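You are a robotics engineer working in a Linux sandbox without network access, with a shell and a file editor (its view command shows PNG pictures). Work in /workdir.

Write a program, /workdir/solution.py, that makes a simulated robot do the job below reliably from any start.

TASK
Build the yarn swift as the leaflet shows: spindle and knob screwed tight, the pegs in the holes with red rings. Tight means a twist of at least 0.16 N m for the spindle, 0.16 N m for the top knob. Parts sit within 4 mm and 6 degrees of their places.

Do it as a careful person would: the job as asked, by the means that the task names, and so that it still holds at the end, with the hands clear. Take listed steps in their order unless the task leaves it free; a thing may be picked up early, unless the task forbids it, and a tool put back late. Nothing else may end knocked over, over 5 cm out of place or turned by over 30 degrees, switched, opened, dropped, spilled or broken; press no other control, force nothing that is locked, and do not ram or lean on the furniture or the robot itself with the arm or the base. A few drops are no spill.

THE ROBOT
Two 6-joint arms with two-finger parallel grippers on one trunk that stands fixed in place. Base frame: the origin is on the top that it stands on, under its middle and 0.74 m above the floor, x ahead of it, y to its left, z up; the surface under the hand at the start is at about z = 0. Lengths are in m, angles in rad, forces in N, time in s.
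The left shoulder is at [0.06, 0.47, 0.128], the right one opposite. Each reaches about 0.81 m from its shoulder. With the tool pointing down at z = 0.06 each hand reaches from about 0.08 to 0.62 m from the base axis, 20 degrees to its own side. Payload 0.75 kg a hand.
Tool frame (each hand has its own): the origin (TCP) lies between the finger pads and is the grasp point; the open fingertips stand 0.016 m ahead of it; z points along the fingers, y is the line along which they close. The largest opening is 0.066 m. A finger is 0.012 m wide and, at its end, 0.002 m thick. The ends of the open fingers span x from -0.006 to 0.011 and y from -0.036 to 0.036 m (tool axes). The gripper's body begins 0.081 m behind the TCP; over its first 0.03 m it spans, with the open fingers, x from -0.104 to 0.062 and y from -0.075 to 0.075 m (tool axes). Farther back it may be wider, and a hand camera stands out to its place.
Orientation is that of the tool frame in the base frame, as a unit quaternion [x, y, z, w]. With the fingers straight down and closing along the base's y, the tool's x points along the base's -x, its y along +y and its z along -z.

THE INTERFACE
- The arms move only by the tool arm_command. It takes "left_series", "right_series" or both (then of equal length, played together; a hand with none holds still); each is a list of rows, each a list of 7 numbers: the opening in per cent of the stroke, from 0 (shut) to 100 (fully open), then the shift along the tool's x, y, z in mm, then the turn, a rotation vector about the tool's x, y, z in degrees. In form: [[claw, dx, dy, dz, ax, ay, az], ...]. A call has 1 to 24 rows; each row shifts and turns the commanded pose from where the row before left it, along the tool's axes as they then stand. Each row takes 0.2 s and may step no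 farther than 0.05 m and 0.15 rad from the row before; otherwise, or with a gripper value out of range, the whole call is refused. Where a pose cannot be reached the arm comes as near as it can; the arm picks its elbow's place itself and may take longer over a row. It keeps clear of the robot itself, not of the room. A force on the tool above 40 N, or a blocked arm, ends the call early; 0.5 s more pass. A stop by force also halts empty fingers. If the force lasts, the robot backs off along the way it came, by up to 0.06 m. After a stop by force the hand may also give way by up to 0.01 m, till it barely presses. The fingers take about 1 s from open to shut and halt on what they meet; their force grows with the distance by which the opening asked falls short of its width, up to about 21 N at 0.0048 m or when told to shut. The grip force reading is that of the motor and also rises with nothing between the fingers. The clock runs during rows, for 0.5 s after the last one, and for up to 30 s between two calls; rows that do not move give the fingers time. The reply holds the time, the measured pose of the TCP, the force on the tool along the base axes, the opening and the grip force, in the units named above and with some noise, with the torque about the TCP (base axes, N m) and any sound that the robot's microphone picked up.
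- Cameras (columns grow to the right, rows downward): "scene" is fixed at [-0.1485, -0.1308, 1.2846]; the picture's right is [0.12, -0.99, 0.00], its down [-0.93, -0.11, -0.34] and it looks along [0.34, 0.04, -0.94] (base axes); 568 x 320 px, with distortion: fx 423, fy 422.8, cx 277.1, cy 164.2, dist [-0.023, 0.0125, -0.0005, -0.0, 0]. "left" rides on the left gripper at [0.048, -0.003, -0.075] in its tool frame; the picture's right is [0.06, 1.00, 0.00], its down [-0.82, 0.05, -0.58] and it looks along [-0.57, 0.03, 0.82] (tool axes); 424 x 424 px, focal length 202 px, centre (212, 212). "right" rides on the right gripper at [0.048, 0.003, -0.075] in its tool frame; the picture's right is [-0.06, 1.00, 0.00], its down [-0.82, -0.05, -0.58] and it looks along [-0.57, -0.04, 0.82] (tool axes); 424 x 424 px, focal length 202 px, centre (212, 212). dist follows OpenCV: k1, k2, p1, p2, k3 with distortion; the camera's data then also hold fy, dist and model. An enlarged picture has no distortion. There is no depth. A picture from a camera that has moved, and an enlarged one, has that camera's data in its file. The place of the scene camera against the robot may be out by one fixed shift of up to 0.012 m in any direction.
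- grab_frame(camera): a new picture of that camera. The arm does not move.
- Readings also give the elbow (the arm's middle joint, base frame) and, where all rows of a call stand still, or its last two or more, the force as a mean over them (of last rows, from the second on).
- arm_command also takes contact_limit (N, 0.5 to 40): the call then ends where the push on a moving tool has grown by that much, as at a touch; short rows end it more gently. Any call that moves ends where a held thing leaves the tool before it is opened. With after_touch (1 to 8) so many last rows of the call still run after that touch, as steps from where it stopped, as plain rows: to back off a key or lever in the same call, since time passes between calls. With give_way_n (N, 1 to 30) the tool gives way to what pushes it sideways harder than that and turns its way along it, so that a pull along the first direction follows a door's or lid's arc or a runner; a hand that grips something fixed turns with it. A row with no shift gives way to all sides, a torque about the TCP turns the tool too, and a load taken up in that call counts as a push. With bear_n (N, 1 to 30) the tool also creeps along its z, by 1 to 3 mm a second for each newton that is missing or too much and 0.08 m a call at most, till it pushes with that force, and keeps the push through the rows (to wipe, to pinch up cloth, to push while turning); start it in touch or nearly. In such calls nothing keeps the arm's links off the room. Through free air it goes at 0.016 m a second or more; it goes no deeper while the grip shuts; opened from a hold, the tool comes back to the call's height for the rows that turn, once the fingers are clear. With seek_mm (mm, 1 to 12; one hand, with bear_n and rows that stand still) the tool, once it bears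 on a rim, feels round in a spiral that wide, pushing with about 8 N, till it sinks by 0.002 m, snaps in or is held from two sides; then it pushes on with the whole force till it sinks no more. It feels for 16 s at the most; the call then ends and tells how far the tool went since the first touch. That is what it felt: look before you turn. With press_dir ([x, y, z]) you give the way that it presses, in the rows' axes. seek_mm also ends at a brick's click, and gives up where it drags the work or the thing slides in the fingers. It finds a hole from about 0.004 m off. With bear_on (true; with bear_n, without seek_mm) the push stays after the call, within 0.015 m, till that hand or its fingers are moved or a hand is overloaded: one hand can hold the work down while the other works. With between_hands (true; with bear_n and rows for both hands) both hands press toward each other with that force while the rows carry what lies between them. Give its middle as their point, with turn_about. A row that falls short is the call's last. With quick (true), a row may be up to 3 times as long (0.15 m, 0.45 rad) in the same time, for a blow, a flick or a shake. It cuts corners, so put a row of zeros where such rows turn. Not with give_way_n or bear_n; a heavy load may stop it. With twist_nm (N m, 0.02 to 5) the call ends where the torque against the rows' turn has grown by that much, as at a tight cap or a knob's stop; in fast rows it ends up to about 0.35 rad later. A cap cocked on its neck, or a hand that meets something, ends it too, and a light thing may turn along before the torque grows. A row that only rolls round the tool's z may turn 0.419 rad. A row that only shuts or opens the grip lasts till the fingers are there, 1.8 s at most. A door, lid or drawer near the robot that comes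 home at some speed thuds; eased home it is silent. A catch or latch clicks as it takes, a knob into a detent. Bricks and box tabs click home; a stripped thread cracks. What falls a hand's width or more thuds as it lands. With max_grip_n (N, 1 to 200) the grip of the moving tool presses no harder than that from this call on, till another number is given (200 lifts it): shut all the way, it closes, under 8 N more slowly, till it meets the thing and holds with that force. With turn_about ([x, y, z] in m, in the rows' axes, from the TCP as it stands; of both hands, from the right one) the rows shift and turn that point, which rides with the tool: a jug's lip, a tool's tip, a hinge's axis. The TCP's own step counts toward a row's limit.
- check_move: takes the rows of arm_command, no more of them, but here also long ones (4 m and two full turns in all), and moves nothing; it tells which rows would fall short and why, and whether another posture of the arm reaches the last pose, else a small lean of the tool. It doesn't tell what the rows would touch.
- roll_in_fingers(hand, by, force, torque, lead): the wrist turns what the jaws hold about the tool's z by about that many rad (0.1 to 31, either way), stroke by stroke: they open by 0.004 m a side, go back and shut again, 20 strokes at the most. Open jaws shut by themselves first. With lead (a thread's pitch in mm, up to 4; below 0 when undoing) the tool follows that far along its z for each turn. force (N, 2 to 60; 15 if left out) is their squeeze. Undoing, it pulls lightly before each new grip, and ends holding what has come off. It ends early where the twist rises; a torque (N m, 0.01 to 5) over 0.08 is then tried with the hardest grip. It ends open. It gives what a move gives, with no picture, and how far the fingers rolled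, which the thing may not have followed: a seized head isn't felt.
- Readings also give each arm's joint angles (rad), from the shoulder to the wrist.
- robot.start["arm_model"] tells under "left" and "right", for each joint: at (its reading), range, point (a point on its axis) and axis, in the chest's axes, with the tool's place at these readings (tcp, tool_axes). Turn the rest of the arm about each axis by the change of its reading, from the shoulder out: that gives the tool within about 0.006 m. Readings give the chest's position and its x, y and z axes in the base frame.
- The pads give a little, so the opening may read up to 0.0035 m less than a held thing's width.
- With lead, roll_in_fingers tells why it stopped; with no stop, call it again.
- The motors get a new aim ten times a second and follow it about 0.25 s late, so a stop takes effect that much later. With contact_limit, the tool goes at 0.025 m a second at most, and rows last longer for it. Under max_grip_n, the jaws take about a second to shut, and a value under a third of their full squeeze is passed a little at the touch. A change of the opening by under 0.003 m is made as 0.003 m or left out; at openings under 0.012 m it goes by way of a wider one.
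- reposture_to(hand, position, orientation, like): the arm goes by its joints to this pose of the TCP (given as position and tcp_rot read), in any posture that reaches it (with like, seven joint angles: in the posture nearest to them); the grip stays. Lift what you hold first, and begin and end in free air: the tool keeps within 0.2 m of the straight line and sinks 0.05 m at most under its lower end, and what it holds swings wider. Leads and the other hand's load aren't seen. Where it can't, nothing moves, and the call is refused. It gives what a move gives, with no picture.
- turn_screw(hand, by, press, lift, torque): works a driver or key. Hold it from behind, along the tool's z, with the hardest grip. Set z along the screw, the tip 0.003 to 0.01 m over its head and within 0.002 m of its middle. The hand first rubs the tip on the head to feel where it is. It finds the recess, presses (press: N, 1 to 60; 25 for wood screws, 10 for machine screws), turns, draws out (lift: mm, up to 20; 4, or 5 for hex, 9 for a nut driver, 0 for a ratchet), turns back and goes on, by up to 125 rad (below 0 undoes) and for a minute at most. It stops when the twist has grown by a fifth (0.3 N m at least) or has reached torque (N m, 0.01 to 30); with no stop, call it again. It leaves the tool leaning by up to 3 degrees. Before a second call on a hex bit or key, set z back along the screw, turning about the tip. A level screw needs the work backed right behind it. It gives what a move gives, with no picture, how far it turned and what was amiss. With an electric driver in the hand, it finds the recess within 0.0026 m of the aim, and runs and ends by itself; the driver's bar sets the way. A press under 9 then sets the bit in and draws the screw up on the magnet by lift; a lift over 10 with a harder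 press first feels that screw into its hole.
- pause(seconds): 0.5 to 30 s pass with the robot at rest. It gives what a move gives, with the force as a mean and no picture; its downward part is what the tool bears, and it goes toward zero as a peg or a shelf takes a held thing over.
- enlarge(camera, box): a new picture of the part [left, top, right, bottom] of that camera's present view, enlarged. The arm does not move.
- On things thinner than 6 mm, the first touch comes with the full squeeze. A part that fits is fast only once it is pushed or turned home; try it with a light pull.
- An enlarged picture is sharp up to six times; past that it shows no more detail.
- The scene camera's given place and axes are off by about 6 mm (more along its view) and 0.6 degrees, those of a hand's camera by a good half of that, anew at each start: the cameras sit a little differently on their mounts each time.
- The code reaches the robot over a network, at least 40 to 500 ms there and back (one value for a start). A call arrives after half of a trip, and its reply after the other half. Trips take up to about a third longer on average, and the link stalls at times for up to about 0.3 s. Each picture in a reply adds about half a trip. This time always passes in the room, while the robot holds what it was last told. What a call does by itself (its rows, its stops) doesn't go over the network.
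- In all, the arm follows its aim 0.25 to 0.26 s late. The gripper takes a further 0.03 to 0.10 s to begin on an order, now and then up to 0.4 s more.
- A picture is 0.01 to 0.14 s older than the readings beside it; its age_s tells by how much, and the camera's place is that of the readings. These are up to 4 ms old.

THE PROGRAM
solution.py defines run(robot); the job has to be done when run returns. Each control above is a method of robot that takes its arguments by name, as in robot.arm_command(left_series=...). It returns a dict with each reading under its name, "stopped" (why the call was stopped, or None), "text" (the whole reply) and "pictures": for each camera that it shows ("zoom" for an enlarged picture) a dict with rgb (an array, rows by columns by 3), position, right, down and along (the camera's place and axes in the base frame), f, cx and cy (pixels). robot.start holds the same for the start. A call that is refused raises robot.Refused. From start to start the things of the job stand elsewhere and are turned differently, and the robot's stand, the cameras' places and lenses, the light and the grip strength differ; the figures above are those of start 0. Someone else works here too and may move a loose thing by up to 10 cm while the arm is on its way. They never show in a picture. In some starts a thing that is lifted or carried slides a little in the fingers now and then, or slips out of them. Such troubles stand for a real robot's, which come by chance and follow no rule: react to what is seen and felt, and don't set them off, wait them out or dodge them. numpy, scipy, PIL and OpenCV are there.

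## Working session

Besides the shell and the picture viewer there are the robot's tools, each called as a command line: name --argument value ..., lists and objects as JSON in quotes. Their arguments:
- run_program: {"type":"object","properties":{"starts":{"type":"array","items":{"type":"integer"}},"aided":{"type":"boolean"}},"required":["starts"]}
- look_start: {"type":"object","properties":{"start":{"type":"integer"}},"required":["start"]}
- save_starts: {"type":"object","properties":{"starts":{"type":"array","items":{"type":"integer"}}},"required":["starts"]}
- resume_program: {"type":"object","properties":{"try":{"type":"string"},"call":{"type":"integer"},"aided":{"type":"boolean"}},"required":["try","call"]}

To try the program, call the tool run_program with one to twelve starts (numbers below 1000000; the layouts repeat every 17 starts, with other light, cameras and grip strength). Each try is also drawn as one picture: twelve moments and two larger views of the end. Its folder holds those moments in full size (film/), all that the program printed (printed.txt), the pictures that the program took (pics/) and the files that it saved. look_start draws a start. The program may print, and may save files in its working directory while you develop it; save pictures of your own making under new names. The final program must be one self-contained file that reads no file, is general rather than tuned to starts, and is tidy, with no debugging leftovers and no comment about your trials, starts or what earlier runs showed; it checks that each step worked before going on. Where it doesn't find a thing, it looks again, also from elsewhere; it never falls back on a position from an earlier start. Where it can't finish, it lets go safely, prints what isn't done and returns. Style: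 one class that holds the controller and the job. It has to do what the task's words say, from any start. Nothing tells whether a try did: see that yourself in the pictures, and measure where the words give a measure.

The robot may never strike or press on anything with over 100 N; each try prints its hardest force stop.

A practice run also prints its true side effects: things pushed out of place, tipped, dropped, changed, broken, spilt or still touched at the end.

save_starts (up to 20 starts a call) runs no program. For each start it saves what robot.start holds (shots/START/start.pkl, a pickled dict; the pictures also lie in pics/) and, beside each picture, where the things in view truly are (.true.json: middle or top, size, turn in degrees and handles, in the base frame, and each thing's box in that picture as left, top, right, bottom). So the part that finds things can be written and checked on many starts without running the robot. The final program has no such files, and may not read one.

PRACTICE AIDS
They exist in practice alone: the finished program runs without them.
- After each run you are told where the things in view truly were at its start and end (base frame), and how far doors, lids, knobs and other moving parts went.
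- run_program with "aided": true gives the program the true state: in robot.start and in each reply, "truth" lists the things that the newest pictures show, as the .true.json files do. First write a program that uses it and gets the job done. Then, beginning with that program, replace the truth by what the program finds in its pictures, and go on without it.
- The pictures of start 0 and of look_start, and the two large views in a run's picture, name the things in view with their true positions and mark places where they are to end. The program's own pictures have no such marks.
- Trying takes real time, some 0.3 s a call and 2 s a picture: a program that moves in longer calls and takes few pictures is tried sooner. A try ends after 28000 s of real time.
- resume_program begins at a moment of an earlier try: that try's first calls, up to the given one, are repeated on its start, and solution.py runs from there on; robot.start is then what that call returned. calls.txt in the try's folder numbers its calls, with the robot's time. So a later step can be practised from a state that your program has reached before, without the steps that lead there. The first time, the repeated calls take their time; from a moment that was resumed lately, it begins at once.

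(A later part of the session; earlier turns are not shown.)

```bash
cd /workdir; cat src/a_*.py src/b_*.py src/c_vision.py
```

```text
"""Builds the yarn swift of the leaflet with two arms and their hand cameras.

The arms first calibrate themselves from pictures of the table. Every part is
then found by its colour, measured by fitting its edges, picked with a planned
grip, measured again in the fingers and put in its place. Lengths are in m and
angles in rad; poses are 4 x 4 matrices.
"""
import contextlib
import itertools
import re
from types import SimpleNamespace as Record

import cv2
import numpy as np
from scipy.spatial.transform import Rotation

MM = 0.001
DEG = np.pi / 180
UP = np.array([0.0, 0.0, 1.0])
SIDES = {"right": -1, "left": 1}
OTHER = {"right": "left", "left": "right"}


# ---------------------------------------------------------------- geometry

def turn(axis, angle):
    """The pose that turns by angle about the x, y or z axis."""
    i, j = {"x": (1, 2), "y": (2, 0), "z": (0, 1)}[axis]
    pose = np.eye(4)
    pose[i, i] = pose[j, j] = np.cos(angle)
    pose[j, i] = np.sin(angle)
    pose[i, j] = -pose[j, i]
    return pose


def shift(x, y, z):
    pose = np.eye(4)
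    pose[:3, 3] = x, y, z
    return pose


def nudge(step):
    """The pose of a shift and a rotation vector, six numbers in all."""
    pose = shift(*step[:3])
    pose[:3, :3] = Rotation.from_rotvec(step[3:]).as_matrix()
    return pose


def step_of(pose):
    return np.r_[pose[:3, 3], Rotation.from_matrix(pose[:3, :3]).as_rotvec()]


def invert(pose):
    result = np.eye(4)
    result[:3, :3] = pose[:3, :3].T
    result[:3, 3] = -pose[:3, 3] @ pose[:3, :3]
    return result


def carry(pose, points):
    return np.asarray(points) @ pose[:3, :3].T + pose[:3, 3]


def unit(vectors):
    return vectors / (np.linalg.norm(vectors, axis=-1, keepdims=True) + 1e-12)


def pointing(point, yaw, pitch=0.0):
    """A tool pose that points down and leans by pitch toward the direction yaw."""
    return shift(*point) @ turn("z", yaw) @ turn("y", np.pi - pitch)


def yaw_of(pose):
    return np.arctan2(pose[1, 0], pose[0, 0])


def tilt_of(pose):
    return np.arccos(np.clip(pose[2, 2], -1, 1))


def block(pose, x, y, z, rounded=False):
    """An obstacle: a box with these spans in pose, or the upright cylinder in it."""
    low, high = np.array([x, y, z], float).T
    return invert(pose @ shift(*(low + high) / 2)), (high - low) / 2, rounded


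def column(pose, radius, z):
    return block(pose, (-radius, radius), (-radius, radius), z, True)


def all_distances(blocks, points):
    """For each block the signed distance of each point from it."""
    frames, halves, rounded = (np.array(item) for item in zip(*blocks))
    local = np.abs(points @ frames[:, :3, :3].transpose(0, 2, 1) + frames[:, None, :3, 3])
    local[rounded, :, 0] = np.hypot(local[rounded, :, 0], local[rounded, :, 1])
    local[rounded, :, 1] = 0
    over = local - halves[:, None]
    outside = np.sqrt((np.maximum(over, 0) ** 2).sum(2))
    return outside + np.minimum(over.max(2), 0)


def distances(blocks, points):
    return all_distances(blocks, points).min(0)


# --------------------------------------------------------------- the robot

UPPER_ARM, ELBOW_BEND, FOREARM, HAND = 0.3059, 0.1959, 0.3, 0.1997
FRICTION = np.array([7, 9, 6, 6, 5, 6]) * 1e-3  # how far each joint trails its command
FULL_GAP = 66 * MM
FINGERTIP = np.array([2.5, 0, 16]) * MM


def shoulder(hand):
    return np.array([0.06, 0.47 * SIDES[hand], 0.128])


def forward(hand, q):
    """The tool pose for heading, shoulder, elbow and the three wrist angles."""
    upper = shift(*shoulder(hand)) @ turn("z", q[0]) @ turn("y", q[1] + ELBOW_BEND)
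    lower = upper @ shift(0, 0, UPPER_ARM) @ turn("y", q[2] - ELBOW_BEND)
    wrist = lower @ shift(0, 0, FOREARM) @ turn("z", q[3]) @ turn("y", q[4])
    return wrist @ turn("z", q[5]) @ shift(0, 0, HAND)


def joints_for(hand, pose):
    """The joint angles with the elbow up; beyond reach, those of the stretched arm."""
    x, y, z = pose[:3, 3] - HAND * pose[:3, 2] - shoulder(hand)
    heading, out = np.arctan2(y, x), np.hypot(x, y)
    span = np.clip(np.hypot(out, z), 0.05, UPPER_ARM + FOREARM - 1e-6)
    lean = np.arctan2(out, z) - np.arccos((UPPER_ARM**2 + span**2 - FOREARM**2) / (2 * UPPER_ARM * span))
    bend = np.arccos((span**2 - UPPER_ARM**2 - FOREARM**2) / (2 * UPPER_ARM * FOREARM))
    wrist = (turn("z", heading) @ turn("y", lean + bend))[:3, :3].T @ pose[:3, :3]
    return np.array([heading, lean - ELBOW_BEND, bend + ELBOW_BEND, np.arctan2(wrist[1, 2], wrist[0, 2]),
                     np.arccos(np.clip(wrist[2, 2], -1, 1)), np.arctan2(wrist[2, 1], -wrist[2, 0])])


def joint_range(hand):
    """The part of the joints' ranges that is used; the trunk limits the inward heading."""
    heading = (-1.0, 1.32) if hand == "right" else (-1.32, 1.0)
    return np.array([heading, (-1.0, 1.17), (0.5, 2.85), (-2.6, 2.6), (0.2, 2.12), (-2.92, 2.92)]).T


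def hand_balls():
    """Balls (x, y, z, radius) that cover one finger, and those that cover the hand's body."""
    finger = []
    for z, low, high, radius in ((14.5, -4, 9, 1.5), (10, -6, 10, 2.5), (5, -8, 11, 3.5), (-2, -11, 13, 5),
                                 (-10, -15, 15, 7), (-20, -19, 17, 10), (-33, -26, 23, 12),
                                 (-48, -30, 28, 14), (-64, -30, 28, 14)):
        finger += [(x, radius, z, radius) for x in np.linspace(low + radius, high - radius, 3)]
    body = [(x, y, -87, 15) for x in (-21, -2, 17) for y in np.linspace(-62, 62, 7)]
    body += [(50, 0, -82, 17), (33, 0, -95, 15), (-45, 0, -115, 20)]
    body += [(x, y, z, 20) for x in (-94, -72) for y in (-9, 9) for z in (-111, -122)]
    body += [(-8, 0, -120, 33), (0, 0, -150, 40), (0, 0, -180, 42), (0, 0, -205, 42)]
    return np.array(finger) * MM, np.array(body) * MM


FINGER_BALLS, BODY_BALLS = hand_balls()


def tool_balls(tool, gap):
    finger = FINGER_BALLS + [0, gap / 2, 0, 0]
    balls = np.vstack([finger, finger * [1, -1, 1, 1], BODY_BALLS])
    return np.c_[carry(tool, balls[:, :3]), balls[:, 3]]


def arm_balls(hand, q, gap):
    """Balls that cover the whole arm, and the tool pose."""
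    tool = forward(hand, q)
    elbow = shoulder(hand) + UPPER_ARM * (turn("z", q[0]) @ turn("y", q[1] + ELBOW_BEND))[:3, 2]
    wrist = tool[:3, 3] - HAND * tool[:3, 2]
    links = np.vstack([np.linspace(wrist, elbow, 8), np.linspace(elbow, shoulder(hand), 8)[1:4]])
    return np.vstack([tool_balls(tool, gap), np.c_[links, np.full(len(links), 0.042)]]), tool


def robot_blocks():
    """The camera post and the arms' bases."""
    blocks = [column(np.eye(4), 0.055, (0, 0.1)), column(np.eye(4), 0.03, (0, 1.0))]
    for hand in SIDES:
        base = shift(*shoulder(hand)[:2], 0)
        blocks += [column(base, 0.11, (0, 0.035)), column(base, 0.065, (0, 0.19))]
    return blocks


def ball_distance(first, second):
    """The least distance between two sets of balls."""
    square = (first[:, :3]**2).sum(1)[:, None] + (second[:, :3]**2).sum(1) - 2 * first[:, :3] @ second[:, :3].T
    return (np.sqrt(np.maximum(square, 0)) - first[:, 3:] - second[:, 3]).min()


# --------------------------------------------------------------- the parts

def ring_points(centre, radius, count):
    angles = (np.arange(count) + 0.5) * 2 * np.pi / count
    radial = np.c_[np.cos(angles), np.sin(angles), np.zeros(count)]
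    return np.asarray(centre) + radius * radial, np.cross(UP, radial)


def line_points(start, end, spacing):
    count = max(2, int(np.linalg.norm(end - start) / spacing))
    points = start + np.outer((np.arange(count) + 0.5) / count, end - start)
    return points, np.tile(unit(end - start), (count, 1))


def turned(colour, profile, columns, bore=0.0, marks=(), smooth=False):
    """A round part from its outline (radius, z) and the circles marked on it, all in mm.

    The corners of a smooth outline show only where they stand against the background."""
    profile, bore = np.array(profile) * MM, bore * MM
    circles = [ring_points([0, 0, z], r, int(np.clip(r / MM * 3, 16, 90)))
               for r, z in [*profile, *np.reshape(marks, (-1, 2)) * MM]]

    def inside(points):
        radius = np.hypot(points[..., 0], points[..., 1]) + 0.1 * MM
        return (radius < np.interp(points[..., 2], profile[:, 1], profile[:, 0], -1, -1)) & (radius > bore)

    def edges(eye):
        found = list(circles)
        for index, (points, tangents) in enumerate(circles[:len(profile) * smooth]):
            free = ~inside(points + 4 * MM * unit(points - eye))
            found[index] = points[free], tangents[free]
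        for (r0, z0), (r1, z1) in zip(profile, profile[1:]):
            grazing = (r0 + (r1 - r0) * (eye[2] - z0) / max(z1 - z0, 1e-9)) / np.hypot(*eye[:2])
            if z1 - z0 > MM and abs(grazing) < 1:
                for angle in np.arctan2(eye[1], eye[0]) + np.array([-1, 1]) * np.arccos(grazing):
                    radial = np.array([np.cos(angle), np.sin(angle), 0])
                    found.append(line_points(r0 * radial + z0 * UP, r1 * radial + z1 * UP, 1.5 * MM))
        return [np.vstack(item) for item in zip(*found)]

    height = profile[-1, 1]
    skin = [ring_points([0, 0, z * MM], r * MM, 8)[0] for r, low, high in columns
            for z in np.linspace(low, high, 2 + int((high - low) / 15))]
    return Record(colour=colour, inside=inside, edges=edges, round=True, skin=np.vstack(skin),
                  middle=height / 2 * UP, size=np.hypot(height / 2, profile[:, 0].max()),
                  blocks=lambda pose: [column(pose, r * MM, (low * MM, high * MM)) for r, low, high in columns])


def plank(colour, length, width, height, holes=(), notch=None):
    """A flat part that lies along x, with holes (x, radius) and a notch (from z, to z), all in mm."""
    x, y, z = length / 2 * MM, width / 2 * MM, height * MM
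    holes = np.reshape(holes, (-1, 2)) * MM
    low, high = np.array(notch or (0, 0)) * MM
    half = 15.5 * MM if notch else 0
    floor, mouth = (low, high) if low else (high, low)
    outline = [(-x, z - mouth), (-x, mouth), (-half, mouth), (-half, floor)][:4 if notch else 2] if notch \
        else [(-x, 0), (-x, z)]
    outline += [(-a, b) for a, b in outline[::-1]]
    lines = [((a, side, b), (c, side, d)) for (a, b), (c, d) in zip(outline, np.roll(outline, 1, 0))
             for side in (-y, y)] + [((a, -y, b), (a, y, b)) for a, b in outline]
    found = [line_points(np.array(a), np.array(b), max(2 * MM, abs(a[0] - b[0]) / 40)) for a, b in lines]
    for at, radius in holes:
        faces = (floor, z - mouth) if notch and at == 0 else (0, z)
        found += [ring_points([at, 0, face], radius, 24 if at == 0 else 12) for face in faces]
    found = [np.vstack(item) for item in zip(*found)]

    def inside(points):
        along, across, up = np.abs(points[..., 0]), np.abs(points[..., 1]), points[..., 2]
        solid = (along < x) & (across < y) & (up > 0) & (up < z) & ~((along < half) & (up > low) & (up < high))
        for at, radius in holes:
            solid &= np.hypot(points[..., 0] - at, across) > radius + 0.1 * MM
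        return solid

    skin = np.array(list(itertools.product(np.linspace(-x, x, int(length / 14)), (-y, y), (0, z))))
    return Record(colour=colour, inside=inside, edges=lambda eye: found, round=False, skin=skin,
                  middle=z / 2 * UP, size=np.hypot(x, y),
                  blocks=lambda pose: [block(pose, (-x, x), (-y, y), (0, z))])


def joined(things):
    """One shape, in the axes of the first, for things that are fixed to each other."""
    parts = [(thing.shape, invert(things[0].pose) @ thing.pose) for thing in things]

    def edges(eye):
        found = [(pose, *shape.edges(carry(invert(pose), eye))) for shape, pose in parts]
        return (np.vstack([carry(pose, points) for pose, points, _ in found]),
                np.vstack([tangents @ pose[:3, :3].T for pose, _, tangents in found]))

    return Record(edges=edges, middle=things[0].shape.middle,
                  inside=lambda points: np.any([shape.inside(carry(invert(pose), points)) for shape, pose in parts], 0))


FOOT_TOP = 34 * MM
PEG_HOLES = [side * at * MM for side in (-1, 1) for at in (120, 150, 180)]
ARM_HOLES = [(0, 5.3)] + [(at / MM, 4.7) for at in PEG_HOLES]
SHAPES = {
    "foot": turned("pale", [(75, 0), (75, 27), (67, 34)], [(75, 0, 34)], marks=[(8, 34), (4, 34)], smooth=True),
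    "spindle": turned("brown", [(3, 0), (4, 1.5), (4, 10.3), (14.5, 10.3), (14.5, 31.5), (5, 31.5), (5, 59), (4, 59),
                                (4, 67.5), (3, 69)], [(4, 0, 10), (15, 10, 32), (5, 32, 69)]),
    "washer": turned("white", [(16, 0.8), (16, 6.8), (15, 8)], [(16, 0, 8)], 5.5, [(5.5, 7), (6, 8)]),
    "pale arm": plank("pale", 400, 30, 18, ARM_HOLES, (9, 18)),
    "dark arm": plank("brown", 400, 30, 18, ARM_HOLES, (0, 9)),
    "knob": turned("red", [(14.3, 0), (14.7, 17.5), (11.75, 24)], [(15, 0, 24)], marks=[(4.3, 0)]),
    "peg": turned("pale", [(4.75, 0), (4.75, 16), (8, 16), (8, 88), (10.4, 93.7), (10.4, 100), (6, 106)],
                  [(5, 0, 16), (8, 16, 88), (10.5, 88, 106)]),
    "rack": plank("pale", 150, 60, 24),
}


def resting(name, height, tilt=0.0):
    """The part's pose with its middle at this height (mm) over the origin, tipped by tilt (degrees) about x."""
    return shift(0, 0, height * MM) @ turn("x", tilt * DEG) @ shift(*-SHAPES[name].middle)


ARM_RESTS = [(21, 0), (9, 0), (27, 90), (27, -90), (15, 90), (15, -90), (18, 30), (18, -30), (21, 180), (9, 180)]
RESTS = {name: [resting(name, *rest) for rest in rests] for name, rests in {
    "foot": [(17, 0)], "rack": [(12, 0)], "pale arm": ARM_RESTS, "dark arm": ARM_RESTS,
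    "peg": [(61, 0), (9, 88)], "spindle": [(14.5, 90), (12, 104), (18, 76)],
    "knob": [(12, 0), (12, 180), (14.5, 90)], "washer": [(4, 0)]}.items()}


def grips(width, place, pitches, ahead=0.0, rolls=(0,), final=True, cost=0.0):
    """Tool poses in a part's axes that hold its point place (mm) this far ahead of the TCP, at several pitches."""
    return [Record(width=width * MM, final=final, cost=cost + 0.006 * abs(pitch) * final,
                   tool=shift(*np.array(place) * MM) @ turn("x", roll * DEG) @ turn("y", (180 - pitch) * DEG)
                   @ shift(-FINGERTIP[0] * (pitch != 0), 0, -(ahead + 4 * abs(np.sin(2 * pitch * DEG))) * MM))
            for pitch in pitches for roll in rolls]


ARM_GRIPS = (grips(30, (32, 0, 9), (0, -12, 12, -25, 25, -38), 10)
             + grips(18, (45, 0, 9), (0, -20, 20, -35), 9, (90, -90), False)
             + grips(30, (45, 0, 9), (0, -20, 20, -35), 10, (180,), False))
GRIPS = {
    "spindle": grips(29, (0, 0, 21), (0,), 13) + grips(29, (0, 0, 17), (90, -90, 108, -108, 125, -125), 5, final=False)
    + grips(10, (0, 0, 49), (90, -90, 65, -65), 8, final=False, cost=1.0),
    "washer": grips(32, (0, 0, 4.5), (0, -12, 12, -24, 24, -36, 36), 13),
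    "pale arm": ARM_GRIPS,
    "dark arm": ARM_GRIPS,
    "knob": grips(29, (0, 0, 12), (0,), 8) + grips(29, (0, 0, 12), (-15, 15, -30, 30, -45, 45, 90, -90), 6, final=False)
    + grips(29, (0, 0, 9), (180, 155, -155), 10, final=False),
    "peg": grips(21, (0, 0, 97), (0, -12, 15, 30, 42), 4) + grips(16, (0, 0, 58), (55, -70, -90), 9, cost=0.4)
    + grips(16, (0, 0, 58), (90,), 9, final=False),
}


def seat(height, depth, nose=0.0, yaw=0.0):
    """Where a part sits on the foot (a peg: on its hole), how deep it goes on, and how high its leading end is; in mm."""
    return Record(place=shift(0, 0, height * MM) @ turn("z", yaw), depth=depth * MM, nose=nose * MM * UP)


SEATS = {"spindle": seat(24, 10), "washer": seat(56, 37), "pale arm": seat(64, 29), "dark arm": seat(64, 20, 9, np.pi / 2),
         "knob": seat(83, 10), "peg": seat(2, 16)}
STROKE = 5.2  # how far the wrist rolls in one stroke
PITCH = 1.25 * MM
TIGHT = 0.22  # N m beyond the torque that is read while a screw runs free
RUNNING_PRESS = 4  # N
GIVE = np.array([0.3, 0.3, 0.7]) * MM  # how far the command is moved for each N that is read too much
SCREWS = ("spindle", "knob")


# ------------------------------------------------------------------ vision

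def project(picture, points):
    """Pixel places (column, row) and depths of points."""
    local = carry(invert(picture.camera), points)
    depth = np.maximum(local[..., 2:], 1e-3)
    return local[..., :2] / depth * picture.f + picture.centre, local[..., 2]


def features(picture):
    """Rays, in the camera's axes, and descriptors of the picture's key points outside the robot."""
    bright = cv2.erode(cv2.medianBlur(picture.rgb.max(2), 9), np.ones((9, 9))) > 70
    sift = cv2.SIFT_create(1500, contrastThreshold=0.012)
    keys, marks = sift.detectAndCompute(cv2.cvtColor(picture.rgb, cv2.COLOR_RGB2GRAY), bright.astype(np.uint8))
    if len(keys) < 2:
        return np.zeros((2, 3)), np.zeros((2, 128))
    places = (np.array([key.pt for key in keys]) - 0.25 - picture.centre) / picture.f
    return unit(np.c_[places, np.ones(len(keys))]), np.sqrt(marks / marks.sum(1, keepdims=True))


def meet(cameras, matches):
    """For matched rays: where they meet, their depths, the sine between them and how far they miss, as an angle."""
    first, second = (cameras[matches[:, k].astype(int)] for k in (0, 1))
    ray_a = np.einsum("nij,nj->ni", first[:, :3, :3], matches[:, 2:5])
    ray_b = np.einsum("nij,nj->ni", second[:, :3, :3], matches[:, 5:8])
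    base = second[:, :3, 3] - first[:, :3, 3]
    normal, plane_a, plane_b = np.cross(ray_a, ray_b), np.cross(base, ray_a), np.cross(base, ray_b)
    square = (normal**2).sum(1) + 1e-12
    depths = np.array([(plane_b * normal).sum(1), (plane_a * normal).sum(1)]) / square
    miss = (plane_a * ray_b).sum(1) / np.sqrt((plane_a**2 + plane_b**2).sum(1) + 1e-12)
    return first[:, :3, 3] + ray_a * depths[0, :, None], depths, np.sqrt(square), miss


def match_pictures(pictures):
    """Rows of (picture, picture, ray, ray) for key points that two pictures share."""
    found = [features(picture) for picture in pictures]
    cameras = np.array([picture.camera for picture in pictures])
    rows = [np.zeros((0, 8))]
    for i, j in itertools.combinations(range(len(pictures)), 2):
        gaps = 1 - found[i][1] @ found[j][1].T
        best, runner_up = np.partition(gaps, 1, axis=1)[:, :2].T
        nearest = gaps.argmin(1)
        kept = np.flatnonzero((best < 0.56 * runner_up) & (gaps.argmin(0)[nearest] == np.arange(len(gaps))))
        matches = np.c_[np.tile((i, j), (len(kept), 1)), found[i][0][kept], found[j][0][nearest[kept]]]
        _, depths, sine, miss = meet(cameras, matches)
        likely = (np.abs(miss) < 0.12) & (depths.min(0) > 0.12) & (depths.max(0) < 1) & (sine > 0.1)
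        if likely.sum() >= 10:
            rows.append(matches[likely])
    return np.vstack(rows)
```

```bash
cd /workdir; cat src/c_x.py src/c_y.py src/e_find.py
```

```text
def sample(image, places):
    """The image's values at pixel places, which may lie between pixels."""
    flat = places.reshape(len(places), -1, 2).astype(np.float32)
    values = cv2.remap(image, flat, None, cv2.INTER_LINEAR, borderMode=cv2.BORDER_REPLICATE)
    return values.reshape(places.shape[:-1] + image.shape[2:])


def in_view(picture, points, blocks=()):
    """Which points lie in the picture and behind neither the robot nor the blocks."""
    places, depth = project(picture, points)
    shown = (depth > 0.02) & (places.min(1) > 2) & (places.max(1) < len(picture.rgb) - 3)
    eye = picture.camera[:3, 3]
    rays, balls = points[shown] - eye, picture.robot[:, :3] - eye
    along = unit(rays) @ balls.T
    hidden = ((balls**2).sum(1) - along**2 < picture.robot[:, 3]**2) & (along < np.linalg.norm(rays, axis=1)[:, None])
    hidden = (hidden & (along > 0.03)).any(1)
    if len(blocks) and len(rays):
        steps = points[shown, None] - unit(rays)[:, None] * np.linspace(0.006, 0.15, 16)[:, None]
        middle = steps.mean(0)
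        near = all_distances(blocks, middle).min(1) < np.linalg.norm(steps - middle, axis=2).max()
        if near.any():
            gaps = distances(list(itertools.compress(blocks, near)), steps.reshape(-1, 3))
            hidden |= (gaps.reshape(len(rays), -1) < 0).any(1)
    shown[shown] = ~hidden
    return shown


def outline(picture, shape, pose, blocks=()):
    """Points of the shape's edges that the picture shows, and their tangents, in the shape's axes."""
    eye = carry(invert(pose), picture.camera[:3, 3])
    points, tangents = shape.edges(eye)
    steps = points[:, None] + unit(eye - points)[:, None] * np.geomspace(0.5 * MM, 0.15, 26)[:, None]
    shown = ~shape.inside(steps).any(1)
    shown[shown] = in_view(picture, carry(pose, points[shown]), blocks)
    return points[shown], tangents[shown]


def nearest_edges(picture, places, normals, reach):
    """How far along its normal each place lies from a clear edge, and how clear and near that is (0 to 1)."""
    stride = max(1.0, np.median(reach) / 4)
    steps = np.arange(-10, 11) * stride
    tangents = normals[:, None, None, ::-1] * (1, -1)
    grid = places[:, None, None] + normals[:, None, None] * steps[:, None, None] \
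        + tangents * np.linspace(-2, 2, 5)[:, None] * stride
    profile = sample(picture.tone, grid).mean(2)
    slope = np.linalg.norm(profile[:, 2:] - profile[:, :-2], axis=2)
    before, peak, after = slope[:, :-2], slope[:, 1:-1], slope[:, 2:]
    offsets = steps[2:-2] + 0.5 * stride * (before - after) / np.minimum(before - 2 * peak + after, -1e-6)
    weights = ((peak >= before) & (peak > after)) * peak**2 / (peak**2 + 0.08**2)
    weights = weights * np.exp(-0.5 * (offsets / reach[:, None])**2)
    best = np.arange(len(places)), weights.argmax(1)
    return offsets[best], weights[best]


def fit(pictures, shape, pose, spread, reach=3 * MM, blocks=(), frame=None):
    """Move the shape till its edges lie on those of the pictures. Returns its pose and how well they do (0 to 1).

    spread tells how far it may shift along and turn about the axes of frame (else upright ones in its middle)."""
    frame = shift(*carry(pose, shape.middle)) if frame is None else frame
    first, values, quality = pose, np.zeros(6), 0.0
    spread = np.asarray(spread, float)
    for index, width in enumerate(np.r_[np.geomspace(reach, 0.3 * MM, 10), 0.3 * MM, 0.3 * MM]):
        if index % 4 == 0:
            outlines = [(picture, *outline(picture, shape, pose, blocks)) for picture in pictures]
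        normal, pull, found = np.eye(6), -values, []
        for picture, points, tangents in outlines:
            if len(points) < 5:
                continue
            world = carry(pose, points)
            places, depth = project(picture, world)
            along = project(picture, carry(pose, points + 1e-4 * tangents))[0] - places
            normals = unit(along)[:, ::-1] * (1, -1)
            pixels = np.maximum(width * picture.f / depth, 0.8)
            offsets, weights = nearest_edges(picture, places, normals, pixels)
            across = np.c_[normals, -(normals * (places - picture.centre)).sum(1) / picture.f]
            across = across * (picture.f / depth)[:, None] @ picture.camera[:3, :3].T @ frame[:3, :3]
            slopes = np.c_[across, np.cross(carry(invert(frame), world), across)] * spread
            scaled = slopes.T * weights / pixels**2 * min(1, 60 / len(points))
            normal, pull = normal + scaled @ slopes, pull + scaled @ offsets
            found.append(weights)
        if not found:
            return first, 0.0
        values = values + np.linalg.solve(normal, pull)
        pose = frame @ nudge(values * spread) @ invert(frame) @ first
        quality = np.concatenate(found).sum() / (sum(map(len, found)) + 10)
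    return pose, quality


COLOURS = ("unknown", "table", "white", "pale", "brown", "red")
DIM, FAIR, CLEAR, PLAIN = 0.25, 0.36, 0.56, 0.7  # grades for how well a part is seen
CLOSE_UP_GRADES = {"rack": FAIR, "spindle": FAIR}
CELL = 4 * MM
LEVELS = np.array([4, 9, 15, 21, 27, 38, 48, 62, 78, 96]) * MM


def table_tone(pictures):
    """The table's colour in the pictures of one camera."""
    spots = np.array(list(itertools.product(np.linspace(0.1, 0.45, 15), np.linspace(-0.55, 0.3, 30), [0])))
    tones = [sample(item.tone, project(item, spots[in_view(item, spots)])[0]) for item in pictures
             if in_view(item, spots).any()]
    tones = np.vstack(tones)
    redness = tones[:, 0] - tones[:, 1]
    return np.median(tones[redness < np.quantile(redness, 0.2) + 0.06], 0)


def colours(tone, table):
    """For each pixel its index in COLOURS."""
    tone = np.log(np.exp(tone) - 21) - np.log(np.exp(table) - 21)
    light, red, blue = tone[..., 1], tone[..., 0] - tone[..., 1], tone[..., 2] - tone[..., 1]
    rules = {"red": red > 0.65, "brown": (red > 0.25) & (blue + 1.5 * red > 0.4 + 0.15 * np.maximum(light + 0.4, 0)),
             "pale": (red > 0.2) & (blue < -0.03),
             "unknown": light < np.where(red < 0.06, -1.1, -0.55), "table": red < 0.07}
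    return np.select(list(rules.values()), [COLOURS.index(name) for name in rules], COLOURS.index("white"))


def vote(pictures, low, counts):
    """For a grid of points over the table: how often the pictures show each colour there."""
    axes = [start + CELL * np.arange(count) for start, count in zip(low, counts)] + [LEVELS]
    points = np.stack(np.meshgrid(*axes, indexing="ij"), -1)
    votes = np.zeros((points.size // 3, len(COLOURS)), np.float32)
    for picture in pictures:
        places, depth = project(picture, points.reshape(-1, 3))
        seen = np.flatnonzero((np.abs(places - len(picture.rgb) / 2).max(1) < len(picture.rgb) / 2 - 1) & (depth < 0.7))
        across, down = np.rint(places[seen]).astype(int).T
        votes[seen, colours(picture.tone, picture.table)[down, across]] += np.minimum(1, (0.3 / depth[seen])**2)
    return Record(low=np.array(low), votes=votes.reshape(points.shape[:3] + (-1,)))


def template(shape, rest):
    """Points inside the resting part and points close round it."""
    corners = carry(rest, shape.skin)
    spots = [np.arange(a - 10 * MM, b + 10 * MM, 2 * MM) for a, b in zip(corners.min(0)[:2], corners.max(0)[:2])]
    points = np.stack(np.meshgrid(*spots, LEVELS, indexing="ij"), -1)
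    solid = shape.inside(carry(invert(rest), points)).astype(np.uint8)
    near, far = (cv2.dilate(solid, cv2.getStructuringElement(cv2.MORPH_ELLIPSE, (size, size))) for size in (5, 9))
    chosen = (points[solid > 0], points[far > near])
    return [item[np.random.default_rng(0).permutation(len(item))[:120]] for item in chosen]


def candidates(grid, name, taken, floor=0.0):
    """Poses outside the blocks taken where the votes look like the part resting on floor, the best first."""
    shape, votes = SHAPES[name], grid.votes
    own, table = votes[..., COLOURS.index(shape.colour)], votes[..., COLOURS.index("table")]
    solid = votes[..., 2:].sum(-1)
    share = own / (own + table + 0.3 * (solid - own) + 0.3)
    body = 0.7 * share + 0.3 * solid / (solid + table + 0.3)

    def look_up(volume, points, cells, yaws):
        spun = (points[:, 0] + 1j * points[:, 1]) * np.exp(1j * yaws)[..., None] / CELL
        x, y = (np.clip(np.rint(part).astype(np.int32) + cells[..., k, None], 0, volume.shape[k] - 1)
                for k, part in enumerate((spun.real, spun.imag)))
        return volume[x, y, LEVELS.searchsorted(points[:, 2])]

    found = []
    for rank, rest in enumerate(RESTS[name]):
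        rest = shift(0, 0, floor) @ rest
        inner, outer = template(shape, rest)
        core = np.median(inner, 0) if shape.round else carry(rest, shape.middle)
        inner, outer = (points - core * (1, 1, 0) for points in (inner, outer))
        seeds = np.argwhere(share[:, :, np.abs(LEVELS - core[2]).argmin()] > 0.3).astype(np.int32)
        seeds = seeds[distances(taken, np.c_[grid.low + seeds * CELL, np.full(len(seeds), core[2])]) > 3 * MM]
        period = 2 * np.pi if shape.round else np.pi
        yaws = np.arange(0, period, min(0.2, 7 * MM / shape.size))[:1 if shape.round and abs(rest[2, 2]) > 0.99 else None]
        rough = np.array([look_up(body, inner[:16], seeds, yaw).mean(1) - 0.5 * look_up(share, outer[:8], seeds, yaw).mean(1)
                          for yaw in yaws])
        turns, places = np.unravel_index(np.argsort(-rough, None)[:4000], rough.shape)
        cells, yaws = seeds[places], yaws[turns]
        round_it = np.sort(look_up(share, outer, cells, yaws), 1)
        scores = look_up(body, inner, cells, yaws).mean(1) - 0.4 * (round_it.mean(1) + round_it[:, 90:].mean(1))
        for _ in range(6):
            if len(scores) and scores.max() > 0.05:
                best = scores.argmax()
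                pose = shift(*grid.low + cells[best] * CELL, 0) @ turn("z", yaws[best]) @ shift(*-core[:2], 0) @ rest
                found.append((scores[best] - 0.15 * (rank > 0), pose))
                near = np.linalg.norm(cells - cells[best], axis=1) * CELL < 0.012 + 0.3 * shape.size
                scores[near & (np.cos((yaws - yaws[best]) * 2 * np.pi / period) > 0.85)] = 0
    return [pose for _, pose in sorted(found, key=lambda item: -item[0])]


def colour_share(pictures, shape, pose, blocks):
    """How much of the part, where it should be seen, has its colour and not the table's."""
    points = np.random.default_rng(0).uniform(shape.skin.min(0), shape.skin.max(0), (300, 3))
    points = carry(pose, points[shape.inside(points)])
    counts = np.zeros(len(COLOURS))
    for picture in pictures:
        across, down = np.rint(project(picture, points[in_view(picture, points, blocks)])[0]).astype(int).T
        counts += np.bincount(colours(picture.tone[down, across], picture.table), minlength=len(COLOURS))
    own, table = counts[COLOURS.index(shape.colour)], counts[COLOURS.index("table")]
    return own / (own + table + 0.4 * (counts[2:].sum() - own) + 1)


def halo_share(pictures, shape, pose):
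    """How much of the part's colour shows close round it."""
    points = ring_points(carry(pose, shape.middle), shape.size + 6 * MM, 40)[0]
    shown = [colours(sample(item.tone, project(item, points)[0]), item.table)[in_view(item, points, shape.blocks(pose))]
             for item in pictures]
    shown = np.concatenate([[], *shown])
    return (shown == COLOURS.index(shape.colour)).sum() / (len(shown) + 1)


def best_views(pictures, shape, pose, blocks, count=5):
    points = carry(pose, shape.skin[::1 + len(shape.skin) // 24] * 0.9 + shape.middle * 0.1)
    worth = [in_view(item, points, blocks).mean() * item.f / np.linalg.norm(points.mean(0) - item.camera[:3, 3])
             for item in pictures]
    return [pictures[index] for index in np.argsort(worth)[::-1][:count] if worth[index] > 0]


def grade(pictures, shape, pose, blocks, tries=0, sway=0.03):
    """Fit a resting part from pose and from places close by. Returns its pose and how well it shows (0 to 1)."""
    random = np.random.default_rng(0)
    spread = [0.01, 0.01, 0.003, sway, sway, 0.1]
    best, quality = fit(pictures, shape, pose, spread, blocks=blocks)
    for _ in range(tries):
        step = best[:3, :3] @ (random.normal(size=3) * (2 * MM + 0.025 * np.ptp(shape.skin, axis=0)))
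        other = fit(pictures, shape, shift(*step * (1, 1, 0.3)) @ best, spread, blocks=blocks)
        if other[1] > quality + 0.02:
            best, quality = other
    if shape.colour in ("white", "red"):
        quality *= 1 - halo_share(pictures, shape, best)
    return best, quality * colour_share(pictures, shape, best, blocks)


def find(pictures, name, guesses, blocks):
    """The pose, near one of the guessed ones, in which the pictures show the part best, and its grade."""
    shape, best = SHAPES[name], (None, 0.0)
    for index, pose in enumerate(guesses):
        views = best_views(pictures, shape, pose, blocks)
        pose, score = grade(views, shape, pose, blocks)
        if score > best[1] - 0.1 and 0.15 < score < CLEAR:
            pose, score = grade(views, shape, pose, blocks, 4, 0.1)
        if score > best[1] + 0.04:
            best = pose, score
        if best[1] > CLEAR - 0.01 * index:
            break
    return best


def leaflets(points):
    """Blocks for the tall flat things among the points, reaching away from the robot."""
    points = points[(points[:, 2] > 0.035) & (points[:, 2] < 0.45) & (points[:, 0] > 0.2) & (points[:, 0] < 0.85)]
    random, blocks = np.random.default_rng(0), []
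    while len(points) > 40 and len(blocks) < 3:
        a, b, c = points[random.integers(len(points), size=(3, 600))]
        normals = unit(np.cross(b - a, c - a))
        close = (np.abs(points @ normals.T - (a * normals).sum(1)) < 3 * MM) * (np.abs(normals[:, 2]) < 0.85)
        close = close[:, (close.sum(0) * (np.abs(normals).sum(1) > 0.5)).argmax()]
        if close.sum() < 40:
            break
        middle = np.median(points[close], 0)
        normal = np.linalg.svd(points[close] - points[close].mean(0), full_matrices=False)[2][2]
        normal *= np.sign(normal[:2] @ -middle[:2])
        side = unit(np.cross(UP, normal))
        frame = shift(*points[close].mean(0))
        frame[:3, :3] = np.transpose([side, np.cross(normal, side), normal])
        low, high = np.quantile(carry(invert(frame), points[close]), (0.004, 0.996), axis=0)
        blocks.append(block(frame, (low[0] - 0.04, high[0] + 0.04), (-0.5, high[1] + 0.04), (-0.2, 0.003)))
        points = points[distances(blocks, points) > 0.015]
    return blocks


def describe(shape, pose):
    return np.r_[carry(pose, shape.middle) / MM, yaw_of(pose) / DEG, tilt_of(pose) / DEG].round(1)


def upright_spin(shape, pose):
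    """The same pose of a round part, spun so that its y axis is level."""
    return pose @ turn("z", np.arctan2(pose[2, 1], pose[2, 0])) if shape.round and abs(pose[2, 2]) < 0.95 else pose


def other_rests(thing):
    """The thing's pose, and the other ways in which it could rest at the same place."""
    shape, pose = thing.shape, thing.pose
    lying = shape.round and abs(pose[2, 2]) < 0.7
    yaw = np.arctan2(pose[0, 2], -pose[1, 2]) if lying else yaw_of(pose)
    place = shift(*carry(pose, shape.middle)[:2], FOOT_TOP * (carry(pose, shape.skin)[:, 2].min() > 0.028)) @ turn("z", yaw)
    return [pose] + [place @ rest for rest in RESTS[thing.name] if lying or not shape.round or abs(rest[2, 2]) > 0.7]


def right_way_up(pictures, thing, blocks):
    """The thing's pose or that pose turned over, whichever the pictures show better."""
    middle = shift(*thing.shape.middle)
    poses = [thing.pose, thing.pose @ middle @ turn("x", np.pi) @ invert(middle)]
    graded = [grade(pictures, thing.shape, pose, blocks, 2) for pose in poses]
    return max(graded, key=lambda item: item[1] + 0.02 * item[0][2, 2])[0]

    # ---- finding things

    def blocks_of(self, without):
        return [item for thing in self.things if not any(thing is other for other in without)
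                for item in thing.shape.blocks(thing.pose)]

    def count_votes(self, pictures, centre=None, radius=0.0):
        """The colour votes for the whole table or round centre; notes where the table is bare."""
        first, last = np.zeros(2, int), np.array(self.bare.shape)
        if centre is not None:
            first, last = (np.clip((centre[:2] + side * radius - TABLE[0]) / CELL, 0, last).astype(int) for side in (-1, 1))
        grid = vote(pictures, TABLE[0] + first * CELL, last - first)
        self.bare[first[0]:last[0], first[1]:last[1]] += grid.votes[:, :, 0, COLOURS.index("table")]
        return grid

    def is_bare(self, points):
        cells = np.clip(np.rint((points[..., :2] - TABLE[0]) / CELL).astype(int), 0, np.array(self.bare.shape) - 1)
        return self.bare[cells[..., 0], cells[..., 1]] > 0.8

    def detect(self, thing, pictures, grid=None, guesses=(), least=FAIR):
        """Look for the thing at the guessed poses and where the votes suggest it. Sets its pose if it is there."""
        hiding, guesses = self.blocks_of([thing] + self.swift * (thing is self.foot)) + robot_blocks(), list(guesses)
        if grid:
            guesses += candidates(grid, thing.name, hiding + self.furniture)[:16]
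        if grid and self.swift and thing.shape.size < 0.06:
            guesses += [pose for pose in candidates(grid, thing.name, hiding, FOOT_TOP)
                        if np.linalg.norm(carry(pose, thing.shape.middle)[:2] - self.foot.pose[:2, 3]) < 0.075]
        pose, score = find(pictures, thing.name, guesses, hiding)
        self.note("detect", thing.name, round(score, 2), pose is not None and describe(thing.shape, pose))
        if score < (0.18 if thing is self.foot and self.built(self.parts["pale arm"]) else least):
            return False
        thing.pose = upright_spin(thing.shape, pose)
        if not self.known(thing):
            self.things.append(thing)
        return True

    def forget(self, thing):
        self.things = [other for other in self.things if other is not thing]

    def stock(self, rack, pictures):
        """Note the pegs that stand in the rack."""
        for peg in self.pegs:
            if peg.rack is rack:
                self.forget(peg)
                peg.rack = None
        for side in (-1, 1):
            peg = next((peg for peg in self.pegs if not self.known(peg)), None)
            if peg and self.detect(peg, pictures, guesses=[rack.pose @ shift(side * 50 * MM, 0, 8 * MM)], least=0.25):
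                peg.rack = rack

    def known(self, thing):
        return any(thing is other for other in self.things)

    def take_stock(self, pictures):
        """Find in pictures of the whole table whatever is not known yet."""
        grid = self.count_votes(pictures)
        for thing in [self.foot, *self.racks, *self.parts.values(), *self.pegs]:
            if not self.known(thing) and self.detect(thing, pictures, grid) and thing.name == "rack":
                self.stock(thing, pictures)

    def lookers(self, point):
        """The hands in the order in which they should look at point: empty ones first, then the nearer one."""
        return sorted(SIDES, key=lambda hand: (bool(self.held[hand]), np.linalg.norm(shoulder(hand) - point)))

    def views_of(self, point, distance, radii, count, without=()):
        """Pictures from several directions, enlarged to each of the radii (None: whole) round point."""
        sights, pictures = [], []
        for hand in self.lookers(point):
            if not sights:
                self.park(OTHER[hand])
                self.set_gap(hand, 0 if self.held[hand] else FULL_GAP)
                while len(sights) < count and (sight := self.go_to_view(hand, point, distance, without, sights)) is not None:
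                    sights.append(sight)
                    pictures += [self.photograph(hand, point if radius else None, radius) for radius in radii]
        return pictures

    def close_ups(self, thing):
        point, size = carry(thing.pose, thing.shape.middle), thing.shape.size
        if thing is self.foot:
            point, size = point + 0.035 * UP, max(0.09, *(other.shape.size for other in self.swift))
        radii = [size + 0.015] + [0.05] * int(size > 0.1)
        return self.views_of(point, 0.16 + 0.3 * size, radii, 2, [thing, *self.swift])

    def look_round(self, thing, points):
        """Look for the thing round the points."""
        pictures = [picture for point in points
                    for picture in self.views_of(point * (1, 1, 0) + 0.02 * UP, 0.24, [None], 4 // len(points), [thing])]
        return self.detect(thing, pictures, self.count_votes(pictures, np.mean(points, 0), 0.2 + thing.shape.size))

    def search(self, thing):
        """Find a thing that isn't where it was: round that place, all over the table, then under the loose arms."""
        self.note("search", thing.name)
        self.forget(thing)
        if thing.rack:
            rack, thing.rack = thing.rack, None
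            self.measure(rack)
            raise Trouble("a peg is not where it was in its rack")
        if thing.pose is not None and self.look_round(thing, [carry(thing.pose, thing.shape.middle)]):
            return
        if self.surveys < SURVEYS_AT_MOST:
            self.take_stock(self.survey())
        for arm in (self.parts["dark arm"], self.parts["pale arm"]):
            if not self.known(thing) and thing.name == "washer" and self.known(arm):
                place = arm.pose
                self.set_aside(arm, [block(place, (-0.23, 0.23), (-0.04, 0.04), (-0.03, 0.03))])
                self.look_round(thing, carry(place, [[-0.11, 0, 0], [0.11, 0, 0]]))
        if not self.known(thing):
            raise Trouble(f"the {thing.name} is nowhere to be seen")

    def measure(self, thing):
        """Measure from close by how the thing lies, searching for it if it has gone. Returns the pictures."""
        missed = []
        for _ in range(4):
            if not self.known(thing):
                self.search(thing)
            pictures = self.close_ups(thing)
            near = fit(pictures, thing.shape, thing.pose, (0.02, 0.02, MM, 0.001, 0.001, 0.1), 12 * MM)[0]
            if self.detect(thing, pictures, guesses=other_rests(thing) + [near], least=CLOSE_UP_GRADES.get(thing.name, 0.45)):
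                if thing.name in GRIPS and thing.name != "washer" and not thing.rack:
                    thing.pose = upright_spin(thing.shape, right_way_up(pictures, thing, self.blocks_of([thing])))
                if thing.name == "rack":
                    self.stock(thing, self.views_of(thing.pose[:3, 3] + 0.06 * UP, 0.22, [0.1], 2, [thing, *self.pegs]))
                return pictures
            middle = carry(thing.pose, thing.shape.middle)
            if thing.shape.size < 0.06 and any(np.linalg.norm(middle - other) < 0.012 for other in missed):
                self.furniture += thing.shape.blocks(thing.pose)  # something else that only looks like it
            missed.append(middle)
            self.forget(thing)
        raise Trouble(f"the {thing.name} could not be measured")
```

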